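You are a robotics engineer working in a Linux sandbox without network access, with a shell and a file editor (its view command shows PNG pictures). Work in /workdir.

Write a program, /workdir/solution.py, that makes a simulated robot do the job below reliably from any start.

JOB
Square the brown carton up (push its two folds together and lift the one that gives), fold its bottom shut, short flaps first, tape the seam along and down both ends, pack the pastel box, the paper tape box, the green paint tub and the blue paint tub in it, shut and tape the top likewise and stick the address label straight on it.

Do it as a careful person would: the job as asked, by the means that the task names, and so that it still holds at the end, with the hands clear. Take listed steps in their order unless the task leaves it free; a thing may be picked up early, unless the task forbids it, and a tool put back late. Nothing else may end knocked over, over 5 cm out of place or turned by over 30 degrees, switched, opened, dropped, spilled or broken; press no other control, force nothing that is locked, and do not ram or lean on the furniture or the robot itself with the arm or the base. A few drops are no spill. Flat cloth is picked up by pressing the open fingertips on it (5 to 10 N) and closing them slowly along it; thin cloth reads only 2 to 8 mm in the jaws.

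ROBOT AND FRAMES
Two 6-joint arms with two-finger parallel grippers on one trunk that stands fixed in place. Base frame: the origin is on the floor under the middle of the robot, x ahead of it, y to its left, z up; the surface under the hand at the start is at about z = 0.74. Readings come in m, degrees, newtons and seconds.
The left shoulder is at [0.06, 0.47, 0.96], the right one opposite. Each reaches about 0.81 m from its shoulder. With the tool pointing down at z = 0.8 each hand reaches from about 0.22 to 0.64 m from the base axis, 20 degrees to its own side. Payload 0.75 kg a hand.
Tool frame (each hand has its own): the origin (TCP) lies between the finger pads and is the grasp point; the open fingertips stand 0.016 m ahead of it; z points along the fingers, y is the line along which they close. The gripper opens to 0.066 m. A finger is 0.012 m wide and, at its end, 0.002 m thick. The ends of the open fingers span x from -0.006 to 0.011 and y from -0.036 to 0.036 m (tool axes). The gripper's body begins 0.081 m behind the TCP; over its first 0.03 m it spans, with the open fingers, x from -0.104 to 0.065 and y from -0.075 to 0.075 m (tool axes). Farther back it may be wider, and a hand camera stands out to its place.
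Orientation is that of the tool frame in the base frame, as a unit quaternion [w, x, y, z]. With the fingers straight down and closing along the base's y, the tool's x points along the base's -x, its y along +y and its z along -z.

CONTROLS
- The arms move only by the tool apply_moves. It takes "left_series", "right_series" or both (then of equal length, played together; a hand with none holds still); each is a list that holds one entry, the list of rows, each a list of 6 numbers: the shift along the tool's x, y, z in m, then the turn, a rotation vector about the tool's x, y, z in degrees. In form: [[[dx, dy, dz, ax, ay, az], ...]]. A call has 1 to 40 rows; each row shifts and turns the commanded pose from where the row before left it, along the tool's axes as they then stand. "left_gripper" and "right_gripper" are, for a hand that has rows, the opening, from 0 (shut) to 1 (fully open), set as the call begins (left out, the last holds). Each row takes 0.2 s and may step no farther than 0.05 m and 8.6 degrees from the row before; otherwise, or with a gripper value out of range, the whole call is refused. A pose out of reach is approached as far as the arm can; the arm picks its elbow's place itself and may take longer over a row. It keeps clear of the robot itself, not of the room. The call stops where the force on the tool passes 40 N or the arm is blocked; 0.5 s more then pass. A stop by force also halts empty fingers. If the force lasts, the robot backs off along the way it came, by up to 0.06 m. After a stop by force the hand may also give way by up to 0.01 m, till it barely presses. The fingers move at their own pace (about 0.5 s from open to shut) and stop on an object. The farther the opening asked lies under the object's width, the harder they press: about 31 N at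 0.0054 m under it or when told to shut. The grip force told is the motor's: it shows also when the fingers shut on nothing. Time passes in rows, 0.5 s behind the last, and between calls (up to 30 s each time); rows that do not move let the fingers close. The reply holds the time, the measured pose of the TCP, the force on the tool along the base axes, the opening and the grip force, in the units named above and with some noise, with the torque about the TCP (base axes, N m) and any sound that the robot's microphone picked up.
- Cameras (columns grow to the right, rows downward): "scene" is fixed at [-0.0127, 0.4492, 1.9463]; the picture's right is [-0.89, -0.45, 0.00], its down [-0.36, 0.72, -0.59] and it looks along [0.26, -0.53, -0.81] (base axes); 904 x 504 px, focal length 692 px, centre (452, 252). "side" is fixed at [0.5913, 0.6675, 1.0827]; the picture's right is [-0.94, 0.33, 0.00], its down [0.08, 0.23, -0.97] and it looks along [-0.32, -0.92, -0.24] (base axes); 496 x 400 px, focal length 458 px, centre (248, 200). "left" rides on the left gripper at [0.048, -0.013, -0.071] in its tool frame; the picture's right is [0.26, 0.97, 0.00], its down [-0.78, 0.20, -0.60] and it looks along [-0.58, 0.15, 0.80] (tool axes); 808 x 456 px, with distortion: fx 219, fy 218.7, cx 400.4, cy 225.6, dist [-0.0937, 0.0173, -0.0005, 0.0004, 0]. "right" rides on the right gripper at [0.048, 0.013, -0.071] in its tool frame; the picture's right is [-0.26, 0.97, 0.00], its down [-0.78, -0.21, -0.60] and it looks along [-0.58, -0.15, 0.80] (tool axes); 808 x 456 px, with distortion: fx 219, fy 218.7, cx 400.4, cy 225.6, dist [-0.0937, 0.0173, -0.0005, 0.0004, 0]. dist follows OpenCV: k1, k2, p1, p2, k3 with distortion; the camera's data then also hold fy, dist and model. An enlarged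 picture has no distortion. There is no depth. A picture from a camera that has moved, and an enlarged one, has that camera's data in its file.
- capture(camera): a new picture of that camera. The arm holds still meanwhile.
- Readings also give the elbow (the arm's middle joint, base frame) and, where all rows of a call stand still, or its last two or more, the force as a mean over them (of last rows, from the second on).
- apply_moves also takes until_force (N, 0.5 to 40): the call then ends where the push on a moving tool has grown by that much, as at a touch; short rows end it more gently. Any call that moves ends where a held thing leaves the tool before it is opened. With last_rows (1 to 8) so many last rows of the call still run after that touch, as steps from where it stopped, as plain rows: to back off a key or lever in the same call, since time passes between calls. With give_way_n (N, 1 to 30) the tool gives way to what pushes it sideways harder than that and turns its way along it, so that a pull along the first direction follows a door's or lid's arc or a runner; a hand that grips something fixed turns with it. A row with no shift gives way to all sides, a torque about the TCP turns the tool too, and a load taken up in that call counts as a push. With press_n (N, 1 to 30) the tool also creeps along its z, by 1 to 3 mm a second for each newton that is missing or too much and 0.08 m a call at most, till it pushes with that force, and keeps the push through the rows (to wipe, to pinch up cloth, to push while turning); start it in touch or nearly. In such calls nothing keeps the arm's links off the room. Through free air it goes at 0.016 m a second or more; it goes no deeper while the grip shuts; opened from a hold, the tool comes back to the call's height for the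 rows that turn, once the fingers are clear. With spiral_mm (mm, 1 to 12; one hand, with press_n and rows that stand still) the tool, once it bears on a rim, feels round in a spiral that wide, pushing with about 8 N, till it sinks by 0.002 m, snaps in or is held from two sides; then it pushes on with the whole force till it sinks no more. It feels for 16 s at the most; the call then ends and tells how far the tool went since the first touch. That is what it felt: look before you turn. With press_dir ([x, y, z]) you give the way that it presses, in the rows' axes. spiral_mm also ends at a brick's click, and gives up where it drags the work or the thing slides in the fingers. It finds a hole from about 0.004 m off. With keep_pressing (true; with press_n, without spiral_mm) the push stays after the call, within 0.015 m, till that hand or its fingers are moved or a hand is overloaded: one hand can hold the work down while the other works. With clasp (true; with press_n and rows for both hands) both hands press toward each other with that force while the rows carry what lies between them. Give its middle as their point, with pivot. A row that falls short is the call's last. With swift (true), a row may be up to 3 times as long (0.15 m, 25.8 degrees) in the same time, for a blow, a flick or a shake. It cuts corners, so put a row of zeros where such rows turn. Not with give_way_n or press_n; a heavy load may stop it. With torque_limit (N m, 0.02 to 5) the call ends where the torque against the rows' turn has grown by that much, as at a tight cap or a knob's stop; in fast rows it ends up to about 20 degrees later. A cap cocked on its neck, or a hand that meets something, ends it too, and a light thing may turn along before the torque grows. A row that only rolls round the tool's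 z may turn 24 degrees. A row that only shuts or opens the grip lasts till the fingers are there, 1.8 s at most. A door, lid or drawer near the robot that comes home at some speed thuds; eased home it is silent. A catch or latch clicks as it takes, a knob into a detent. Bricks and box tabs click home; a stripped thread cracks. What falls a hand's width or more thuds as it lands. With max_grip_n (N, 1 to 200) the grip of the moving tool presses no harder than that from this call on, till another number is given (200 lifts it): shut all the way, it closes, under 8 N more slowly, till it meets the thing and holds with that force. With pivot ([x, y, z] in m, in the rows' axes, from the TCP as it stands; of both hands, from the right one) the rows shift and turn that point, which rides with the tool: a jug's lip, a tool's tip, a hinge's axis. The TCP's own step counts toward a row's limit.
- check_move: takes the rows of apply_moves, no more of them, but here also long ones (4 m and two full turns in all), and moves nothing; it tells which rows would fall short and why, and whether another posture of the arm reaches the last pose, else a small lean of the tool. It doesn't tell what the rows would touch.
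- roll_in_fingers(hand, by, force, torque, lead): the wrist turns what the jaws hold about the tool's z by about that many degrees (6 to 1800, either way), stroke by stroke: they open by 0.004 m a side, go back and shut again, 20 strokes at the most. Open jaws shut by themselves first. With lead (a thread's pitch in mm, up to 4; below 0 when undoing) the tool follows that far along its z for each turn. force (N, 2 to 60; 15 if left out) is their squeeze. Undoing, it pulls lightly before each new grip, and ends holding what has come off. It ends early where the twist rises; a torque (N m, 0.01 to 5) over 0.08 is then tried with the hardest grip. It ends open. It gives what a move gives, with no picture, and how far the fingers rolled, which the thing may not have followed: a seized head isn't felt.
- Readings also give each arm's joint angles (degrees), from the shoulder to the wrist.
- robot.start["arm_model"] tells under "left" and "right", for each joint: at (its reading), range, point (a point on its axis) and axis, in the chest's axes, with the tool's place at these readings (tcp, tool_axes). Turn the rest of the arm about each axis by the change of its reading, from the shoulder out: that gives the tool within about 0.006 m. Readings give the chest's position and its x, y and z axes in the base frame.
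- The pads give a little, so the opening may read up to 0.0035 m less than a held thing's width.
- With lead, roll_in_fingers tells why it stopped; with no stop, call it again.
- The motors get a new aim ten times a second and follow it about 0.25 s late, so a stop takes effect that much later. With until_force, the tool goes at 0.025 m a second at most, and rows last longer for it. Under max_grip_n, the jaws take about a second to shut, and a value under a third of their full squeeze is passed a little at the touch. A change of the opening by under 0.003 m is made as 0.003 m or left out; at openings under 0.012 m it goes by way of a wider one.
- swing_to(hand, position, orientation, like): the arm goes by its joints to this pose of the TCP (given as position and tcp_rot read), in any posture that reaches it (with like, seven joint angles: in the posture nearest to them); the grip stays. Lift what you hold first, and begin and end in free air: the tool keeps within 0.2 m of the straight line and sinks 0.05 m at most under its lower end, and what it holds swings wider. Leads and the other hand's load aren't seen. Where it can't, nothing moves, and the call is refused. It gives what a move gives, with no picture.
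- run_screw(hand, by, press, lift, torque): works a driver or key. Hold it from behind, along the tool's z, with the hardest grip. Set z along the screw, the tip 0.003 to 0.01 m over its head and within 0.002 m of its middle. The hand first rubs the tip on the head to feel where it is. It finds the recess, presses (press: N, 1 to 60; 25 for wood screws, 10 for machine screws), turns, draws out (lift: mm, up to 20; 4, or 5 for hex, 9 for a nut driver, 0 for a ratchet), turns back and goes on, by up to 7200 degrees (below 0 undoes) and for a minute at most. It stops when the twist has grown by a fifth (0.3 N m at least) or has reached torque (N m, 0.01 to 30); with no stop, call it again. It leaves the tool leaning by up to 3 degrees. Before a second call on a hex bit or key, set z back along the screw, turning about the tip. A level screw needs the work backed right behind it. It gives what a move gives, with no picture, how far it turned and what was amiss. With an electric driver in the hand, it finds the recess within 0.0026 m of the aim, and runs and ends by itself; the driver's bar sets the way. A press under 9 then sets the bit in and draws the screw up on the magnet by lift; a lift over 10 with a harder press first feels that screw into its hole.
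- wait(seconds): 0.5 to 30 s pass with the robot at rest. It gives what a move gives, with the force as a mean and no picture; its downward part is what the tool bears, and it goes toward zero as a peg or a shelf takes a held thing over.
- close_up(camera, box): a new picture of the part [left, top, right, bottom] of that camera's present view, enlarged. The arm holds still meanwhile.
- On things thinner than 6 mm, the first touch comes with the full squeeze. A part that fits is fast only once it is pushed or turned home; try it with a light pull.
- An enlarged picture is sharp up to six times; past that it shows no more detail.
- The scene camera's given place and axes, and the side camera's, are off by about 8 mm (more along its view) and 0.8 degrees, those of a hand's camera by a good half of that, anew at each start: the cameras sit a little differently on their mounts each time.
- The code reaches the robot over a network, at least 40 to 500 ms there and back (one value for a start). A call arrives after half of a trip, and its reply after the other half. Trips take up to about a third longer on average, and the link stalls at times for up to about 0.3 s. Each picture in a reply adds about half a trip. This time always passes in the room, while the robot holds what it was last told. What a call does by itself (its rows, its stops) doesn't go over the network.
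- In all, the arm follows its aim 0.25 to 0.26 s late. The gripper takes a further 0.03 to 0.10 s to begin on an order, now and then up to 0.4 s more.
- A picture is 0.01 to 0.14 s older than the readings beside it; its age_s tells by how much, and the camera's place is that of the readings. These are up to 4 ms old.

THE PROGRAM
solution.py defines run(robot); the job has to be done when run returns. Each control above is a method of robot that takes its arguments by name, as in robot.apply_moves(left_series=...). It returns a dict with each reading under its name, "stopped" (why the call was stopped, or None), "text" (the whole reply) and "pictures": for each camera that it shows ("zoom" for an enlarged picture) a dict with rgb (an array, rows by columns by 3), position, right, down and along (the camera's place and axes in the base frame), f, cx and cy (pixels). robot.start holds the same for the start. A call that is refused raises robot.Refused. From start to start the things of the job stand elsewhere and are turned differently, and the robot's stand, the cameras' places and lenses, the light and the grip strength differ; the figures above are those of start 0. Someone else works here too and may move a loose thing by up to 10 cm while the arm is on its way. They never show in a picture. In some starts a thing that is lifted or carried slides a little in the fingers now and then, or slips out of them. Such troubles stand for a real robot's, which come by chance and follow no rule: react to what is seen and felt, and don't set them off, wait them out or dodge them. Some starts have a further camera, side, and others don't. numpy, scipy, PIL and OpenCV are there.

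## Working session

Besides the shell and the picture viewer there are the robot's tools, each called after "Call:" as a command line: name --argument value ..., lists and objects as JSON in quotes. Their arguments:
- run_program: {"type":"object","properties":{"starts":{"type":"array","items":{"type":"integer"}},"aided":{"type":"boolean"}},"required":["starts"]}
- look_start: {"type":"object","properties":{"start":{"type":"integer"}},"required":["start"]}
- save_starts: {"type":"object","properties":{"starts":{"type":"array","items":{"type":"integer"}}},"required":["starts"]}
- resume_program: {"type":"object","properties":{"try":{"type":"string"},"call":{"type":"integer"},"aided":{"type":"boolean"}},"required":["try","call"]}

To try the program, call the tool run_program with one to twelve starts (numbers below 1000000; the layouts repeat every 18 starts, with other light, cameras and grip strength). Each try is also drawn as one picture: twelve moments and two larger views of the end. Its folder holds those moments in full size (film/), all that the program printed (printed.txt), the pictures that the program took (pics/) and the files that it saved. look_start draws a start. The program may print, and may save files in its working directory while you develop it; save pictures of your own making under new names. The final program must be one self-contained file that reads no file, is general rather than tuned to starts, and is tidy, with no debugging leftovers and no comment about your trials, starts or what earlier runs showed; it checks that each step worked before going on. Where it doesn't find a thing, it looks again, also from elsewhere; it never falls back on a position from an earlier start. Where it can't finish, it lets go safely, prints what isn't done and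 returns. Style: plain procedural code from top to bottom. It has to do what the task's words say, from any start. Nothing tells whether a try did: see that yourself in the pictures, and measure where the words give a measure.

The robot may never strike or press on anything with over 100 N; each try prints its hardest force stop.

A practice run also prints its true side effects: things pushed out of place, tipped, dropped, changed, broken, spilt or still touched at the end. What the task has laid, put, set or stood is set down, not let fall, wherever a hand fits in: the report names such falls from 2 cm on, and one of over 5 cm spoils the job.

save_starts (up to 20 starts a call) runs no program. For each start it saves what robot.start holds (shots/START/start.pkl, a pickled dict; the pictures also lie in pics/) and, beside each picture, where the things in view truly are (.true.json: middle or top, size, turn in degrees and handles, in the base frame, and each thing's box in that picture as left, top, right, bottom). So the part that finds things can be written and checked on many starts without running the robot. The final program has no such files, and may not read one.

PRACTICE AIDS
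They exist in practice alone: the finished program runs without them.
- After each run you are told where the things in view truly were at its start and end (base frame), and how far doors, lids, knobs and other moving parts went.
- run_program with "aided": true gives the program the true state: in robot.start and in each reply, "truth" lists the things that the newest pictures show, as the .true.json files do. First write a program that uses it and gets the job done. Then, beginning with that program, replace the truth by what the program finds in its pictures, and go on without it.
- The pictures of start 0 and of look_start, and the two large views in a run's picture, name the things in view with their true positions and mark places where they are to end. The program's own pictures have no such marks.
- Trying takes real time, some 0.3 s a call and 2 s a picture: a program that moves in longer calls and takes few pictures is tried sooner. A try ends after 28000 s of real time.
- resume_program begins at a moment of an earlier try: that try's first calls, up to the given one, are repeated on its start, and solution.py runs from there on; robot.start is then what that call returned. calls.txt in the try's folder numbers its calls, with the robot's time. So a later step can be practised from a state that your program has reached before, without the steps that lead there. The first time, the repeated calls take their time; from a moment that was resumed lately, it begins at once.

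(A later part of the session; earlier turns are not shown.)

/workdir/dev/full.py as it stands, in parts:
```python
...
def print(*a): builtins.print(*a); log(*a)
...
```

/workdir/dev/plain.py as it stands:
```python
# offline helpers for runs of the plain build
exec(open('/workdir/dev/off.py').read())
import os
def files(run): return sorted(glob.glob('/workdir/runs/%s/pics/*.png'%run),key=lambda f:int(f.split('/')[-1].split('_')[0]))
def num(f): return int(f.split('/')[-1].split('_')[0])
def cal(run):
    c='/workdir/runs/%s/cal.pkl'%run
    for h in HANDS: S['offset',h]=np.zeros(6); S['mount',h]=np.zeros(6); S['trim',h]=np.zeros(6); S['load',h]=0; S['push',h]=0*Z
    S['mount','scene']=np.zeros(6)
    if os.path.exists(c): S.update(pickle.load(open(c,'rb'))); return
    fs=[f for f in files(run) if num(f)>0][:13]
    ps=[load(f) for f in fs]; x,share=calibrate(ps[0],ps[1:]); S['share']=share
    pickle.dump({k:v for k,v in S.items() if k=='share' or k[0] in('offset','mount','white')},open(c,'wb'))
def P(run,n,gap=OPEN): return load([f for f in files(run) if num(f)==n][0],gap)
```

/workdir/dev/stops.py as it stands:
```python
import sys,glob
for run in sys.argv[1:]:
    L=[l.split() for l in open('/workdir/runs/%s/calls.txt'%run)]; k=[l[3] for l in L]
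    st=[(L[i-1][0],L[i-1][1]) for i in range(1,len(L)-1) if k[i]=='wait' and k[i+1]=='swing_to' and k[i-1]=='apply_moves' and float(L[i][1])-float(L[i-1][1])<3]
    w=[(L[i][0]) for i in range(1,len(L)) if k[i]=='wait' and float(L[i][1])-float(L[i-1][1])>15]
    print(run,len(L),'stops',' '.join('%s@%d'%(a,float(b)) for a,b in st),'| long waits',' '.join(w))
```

```bash
cd /workdir; cmp solution.py dev/solution_109.py && cmp solution.py runs/109_start185/solution.py && echo same; wc -c runs/109_*/printed.txt; python3 dev/stops.py $(cd runs; ls -d 109_*); cat dev/chk.py; python3 - <<'E'
import glob
for d in sorted(glob.glob('/workdir/runs/109_*')):
    fs=sorted([(int(f.split('/')[-1].split('_')[0]),f.split('_')[-1][:-4]) for f in glob.glob(d+'/pics/*.png')])
    s=set(fs); tr=[n for n,c in fs if c=='left' and (n+1,'right') in s and (n+2,'scene') in s]
    print(d[-12:],len(tr),' '.join(('*' if i and n-tr[i-1]<=5 else '')+str(n) for i,n in enumerate(tr)))
E
```

```text
same
0 runs/109_start185/printed.txt
0 runs/109_start186/printed.txt
0 runs/109_start187/printed.txt
0 runs/109_start189/printed.txt
0 runs/109_start190/printed.txt
0 runs/109_start191/printed.txt
0 runs/109_start192/printed.txt
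0 runs/109_start193/printed.txt
0 runs/109_start194/printed.txt
0 runs/109_start195/printed.txt
0 runs/109_start196/printed.txt
0 runs/109_start197/printed.txt
0 total
109_start185 634 stops 200@489 463@1138 468@1143 | long waits 164 165 206 233 354 473 488
109_start186 641 stops 116@274 221@581 475@1284 | long waits 180 181 226 254 376 480 495
109_start187 767 stops 327@776 333@784 583@1443 587@1447 592@1453 596@1458 601@1464 | long waits 290 291 338 367 483 606 621
109_start189 669 stops 210@581 214@587 219@594 484@1325 489@1332 | long waits 174 175 224 254 375 494 511
109_start190 651 stops 212@504 475@1159 | long waits 174 175 218 248 369 480 497
109_start191 790 stops 331@754 336@760 609@1452 614@1458 | long waits 294 295 341 374 502 619 634
109_start192 696 stops 243@604 520@1298 525@1306 | long waits 207 208 249 277 411 530 545
109_start193 657 stops 206@496 211@502 473@1148 478@1153 | long waits 169 170 216 243 369 483 501
109_start194 660 stops 217@525 222@531 482@1185 487@1191 | long waits 176 177 227 253 380 492 510
109_start195 735 stops 300@794 557@1489 561@1494 566@1501 571@1508 | long waits 262 263 305 334 456 576 592
109_start196 685 stops 245@653 250@659 255@666 515@1329 | long waits 173 174 206 207 260 290 412 520 536
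109_start197 689 stops 166@381 256@634 260@639 265@645 511@1295 516@1301 | long waits 216 217 270 298 414 521 539
# rectified lids and near walls of plain runs -> pics/a.png
exec(open('/workdir/dev/plain.py').read())
import sys
def rect(pic,P3):
    im=cv2.remap(pic['rgb'],np.float32(project(pic,P3)),None,cv2.INTER_CUBIC)
    h,w=im.shape[:2]; return np.clip(im*205/np.percentile(im[h//4:-h//4,w//8:-w//8,0],60),0,255).astype(np.uint8).copy()
def views(pics,level,start,lidpic=None):
    S['level']=level
    x,share=fit(pics,lambda x:standing(95,*x),[*start,90,90,90],[0.02,0.02,10,5,12,12],'tan',(30,18,10,5,3)); S['seen','carton']=x[:3]
    c,yaw,u,v=frame(); top=c+LID*Z; out=[]
    a,b=np.meshgrid(np.arange(-0.115,0.115,0.001),np.arange(-0.08,0.08,0.001))
    out.append(rect(lidpic or pics[-1],top+a[...,None]*u-b[...,None]*v))
    a,b=np.meshgrid(np.arange(-0.08,0.08,0.001),np.arange(-0.02,0.14,0.001))
    for p in pics[::2]:
        im=rect(p,top-0.1036*u-a[...,None]*v-b[...,None]*Z)
        for k in range(11): cv2.line(im,(0,20+10*k),(8 if k%5 else 20,20+10*k),(255,0,0),1)
        out.append(im)
    return out,x,share
rows=[]
for run in sys.argv[1:]:
    cal(run); fs=[f for f in files(run) if 'zoom' not in f]; kind=''.join(f.split('_')[-1][0] for f in fs); n=[num(f) for f in fs]
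    pairs=[k for k in range(1,len(fs)-2) if kind[k:k+2]=='ls' and n[k+1]==n[k]+1 and n[k]>200 and kind[k+2]=='r' and kind[k-1]=='r']
    after=[kind.index('lrs',k+2) for k in pairs if 'lrs' in kind[k+2:]]
    sets=[[load(f) for f in fs[k:k+3]] for k in after]; lev=[ON_FLAPS if p[0]['eye'][2]>sets[-1][0]['eye'][2]+0.03 else ON_BOTTOM for p in sets]
    bottom=[p for p,l in zip(sets,lev) if l==ON_FLAPS][-1]
    a,xa,sa=views(bottom,ON_FLAPS,WORK[ON_FLAPS])
    k=[k for k in range(after[-1]+3,len(fs)-2) if kind[k:k+2]=='rs' and n[k+1]==n[k]+1][0]
    b,xb,sb=views(sets[-1],ON_BOTTOM,WORK[ON_BOTTOM]); c,_,_=views(sets[-1],ON_BOTTOM,WORK[ON_BOTTOM],load(fs[k+2]))
    print(run,'tapings',[int(l==ON_FLAPS) for l in lev],'B',ints(xa*V(1e3,1e3,1,1,1,1)),'T',ints(xb*V(1e3,1e3,1,1,1,1)))
    row=np.hstack(a+b+c[:1]); cv2.putText(row,run[9:],(2,12),0,0.45,(255,0,0),1); rows.append(row)
for k in range(0,len(rows),6): cv2.imwrite('/workdir/pics/%s.png'%'ab'[k//6],np.vstack(rows[k:k+6])[...,::-1])
109_start185 15 157 175 207 228 251 263 278 362 370 391 408 502 529 543 624
109_start186 15 175 194 226 248 274 286 302 384 392 414 433 515 538 552 630
109_start187 24 162 180 200 221 *226 242 259 *264 285 *290 309 339 358 387 398 416 492 500 522 539 624 663 677 755
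109_start189 15 170 189 220 241 272 285 302 383 391 413 432 525 553 569 651
109_start190 15 169 186 218 240 264 276 294 379 387 406 424 513 537 553 639
109_start191 22 191 211 230 246 265 285 *290 310 *315 345 366 392 407 425 510 520 542 560 650 677 691 777
109_start192 19 167 186 203 222 253 272 295 308 323 409 *414 *419 427 449 466 558 586 600 683
109_start193 16 160 181 213 235 262 274 289 369 377 *382 405 424 513 540 557 641
109_start194 16 170 188 220 243 273 284 299 379 *384 392 415 435 521 548 565 646
109_start195 18 158 176 192 229 248 264 282 333 356 369 385 467 475 495 602 636 651 725
109_start196 17 168 186 218 *223 254 277 309 324 339 422 430 451 469 554 578 593 671
109_start197 18 170 186 211 *216 232 263 284 318 330 346 424 432 453 470 551 578 595 672
```

```bash
cd /workdir; rm -f pics/a.png pics/b.png; timeout 540 python3 dev/chk.py $(cd runs; ls -d 109_*); ls -la pics/a.png pics/b.png
```

```text
109_start185 tapings [1, 0] B 317,-125,-12,87,81,74 T 343,-132,-28,93,86,83
109_start186 tapings [1, 0] B 314,-121,-16,87,85,86 T 338,-126,-29,94,90,85
109_start187 tapings [1, 0] B 315,-120,-16,87,87,98 T 336,-133,-29,95,88,85
109_start189 tapings [1, 0] B 313,-122,-17,87,83,90 T 340,-129,-30,93,86,86
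109_start190 tapings [1, 0] B 320,-121,-16,88,87,92 T 341,-127,-29,94,88,86
109_start191 tapings [1, 0] B 315,-128,-14,87,90,91 T 339,-135,-28,94,88,86
109_start192 tapings [1, 0] B 313,-123,-14,87,94,92 T 344,-127,-28,94,87,84
109_start193 tapings [1, 0] B 317,-120,-17,88,91,90 T 338,-130,-28,94,89,83
109_start194 tapings [1, 0] B 313,-115,-18,91,91,85 T 341,-123,-30,94,89,87
109_start195 tapings [1, 0] B 315,-120,-13,87,79,63 T 338,-125,-29,92,88,85
109_start196 tapings [1, 0] B 313,-123,-16,88,88,93 T 340,-127,-30,94,88,86
109_start197 tapings [1, 0] B 316,-120,-14,87,79,93 T 341,-127,-29,93,89,87
-rw-r--r-- 1 agent agent 1486458 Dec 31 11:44 pics/a.png
-rw-r--r-- 1 agent agent 1568171 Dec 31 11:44 pics/b.png
```

View /workdir/pics/a.png

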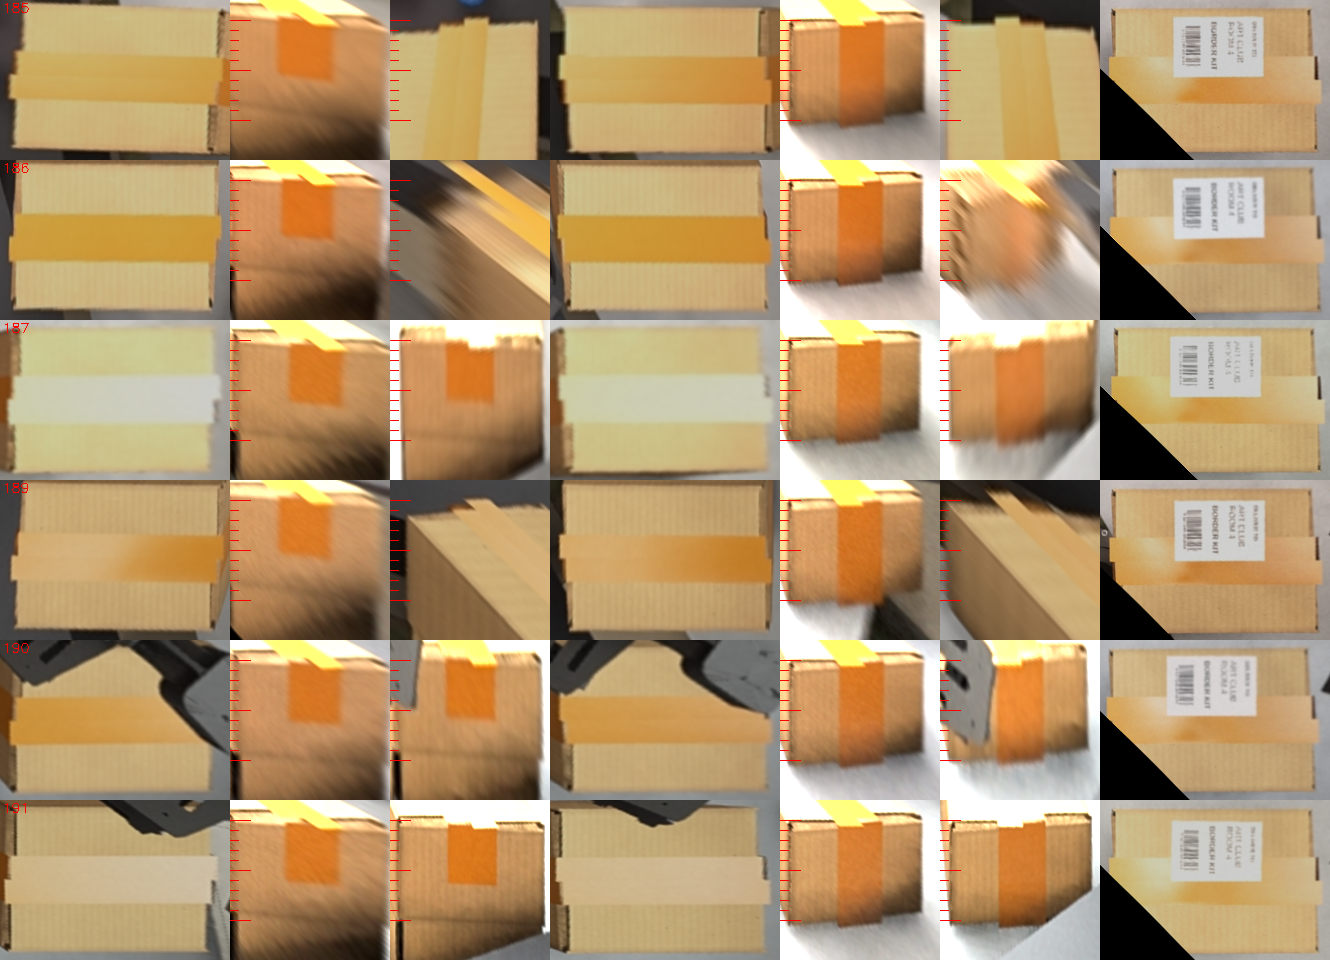

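View /workdir/pics/b.png

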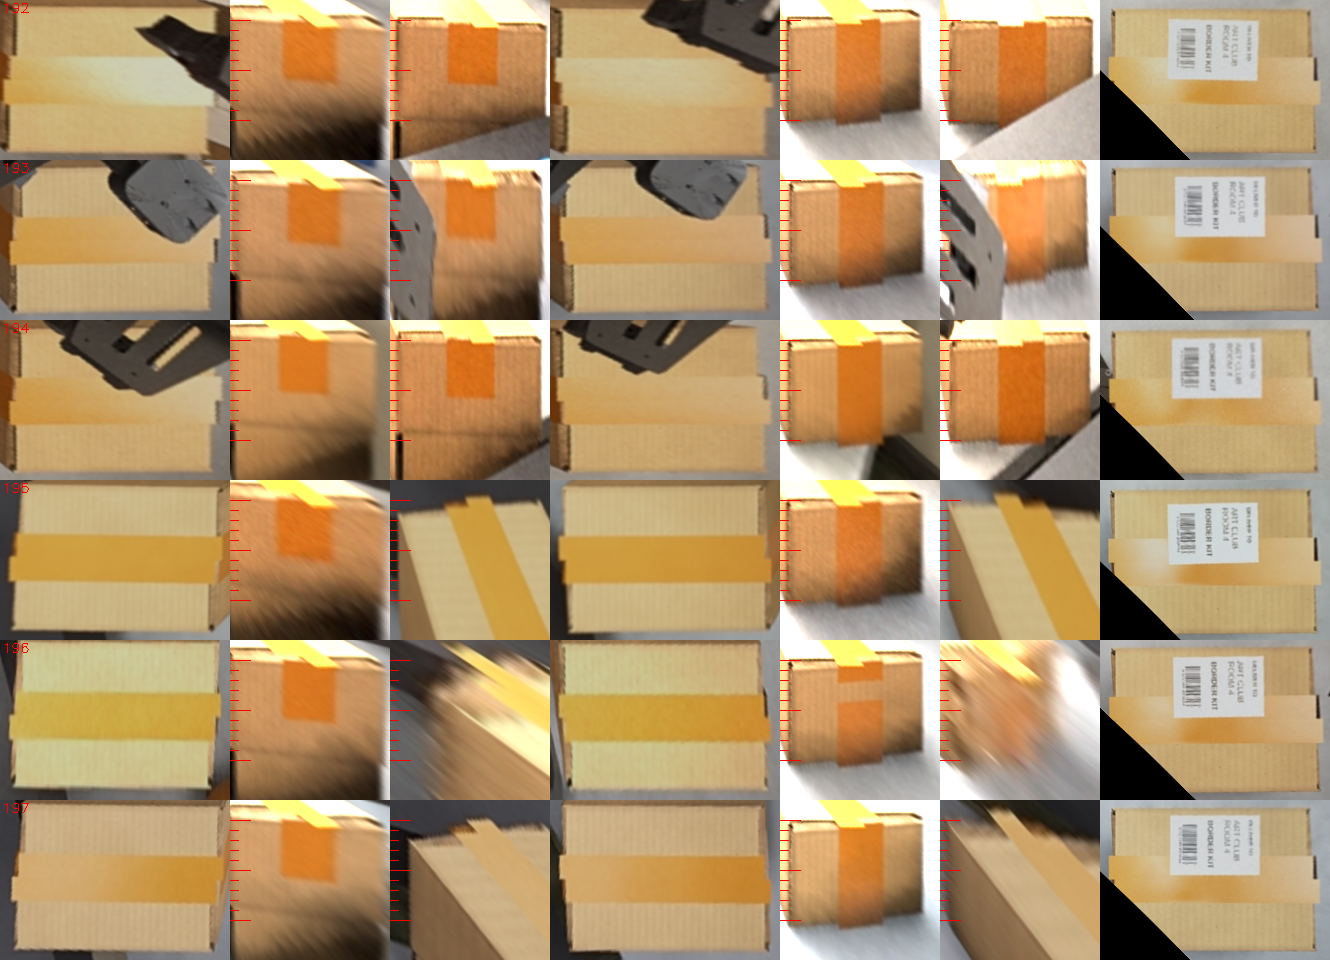

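```bash
cd /workdir; python3 - <<'E'
from PIL import Image
d='/workdir/runs/109_start191/pics/'
M=Image.new('RGB',(1712,504)); M.paste(Image.open(d+'650_left.png'),(0,0)); M.paste(Image.open(d+'652_scene.png'),(808,0)); M.save('/workdir/pics/c.png')
E
```

```text
(no output)
```

View /workdir/runs/109_start191/film.png

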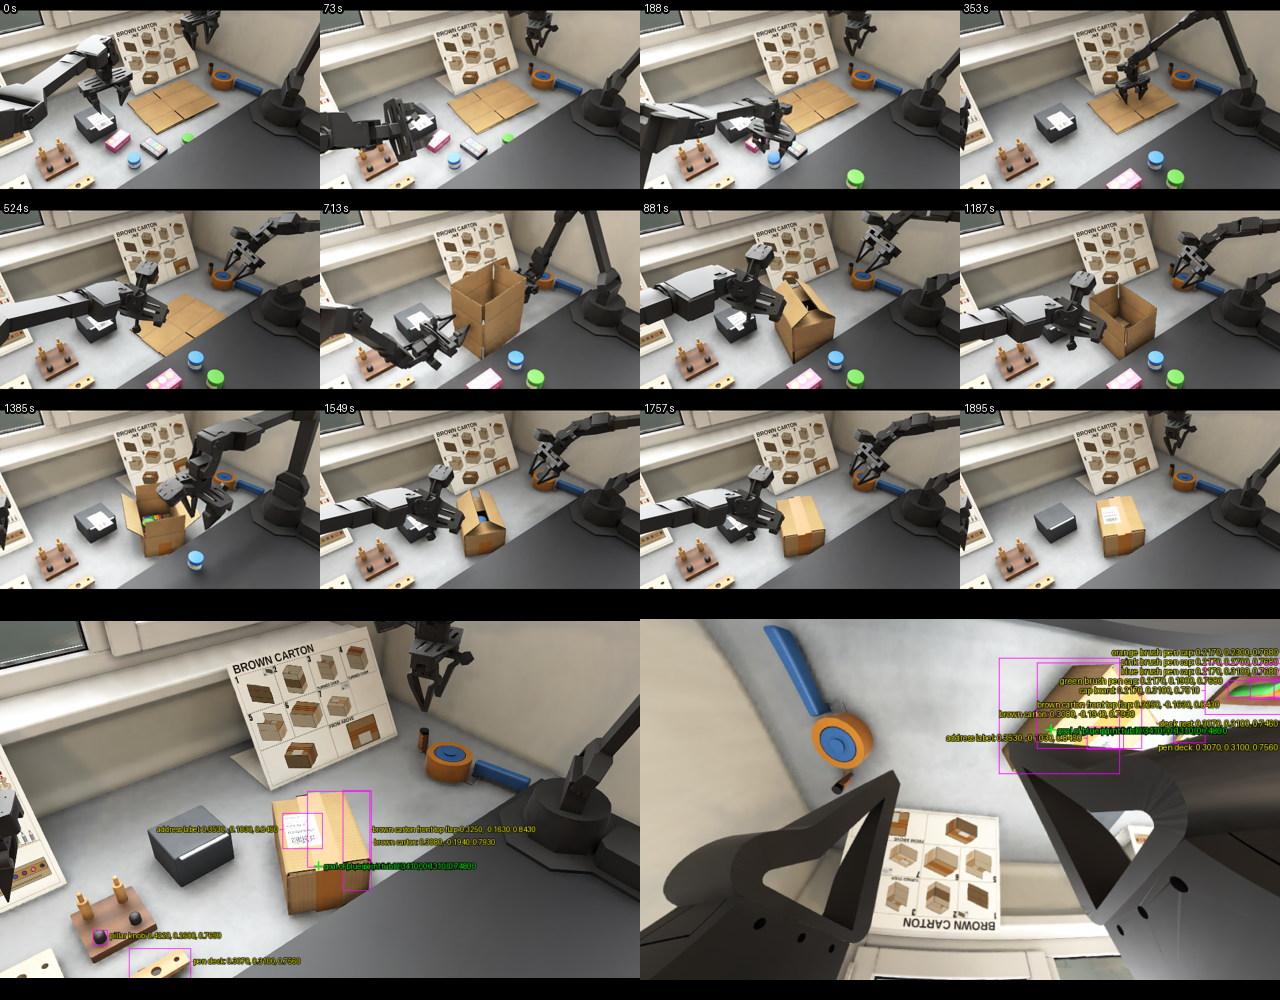

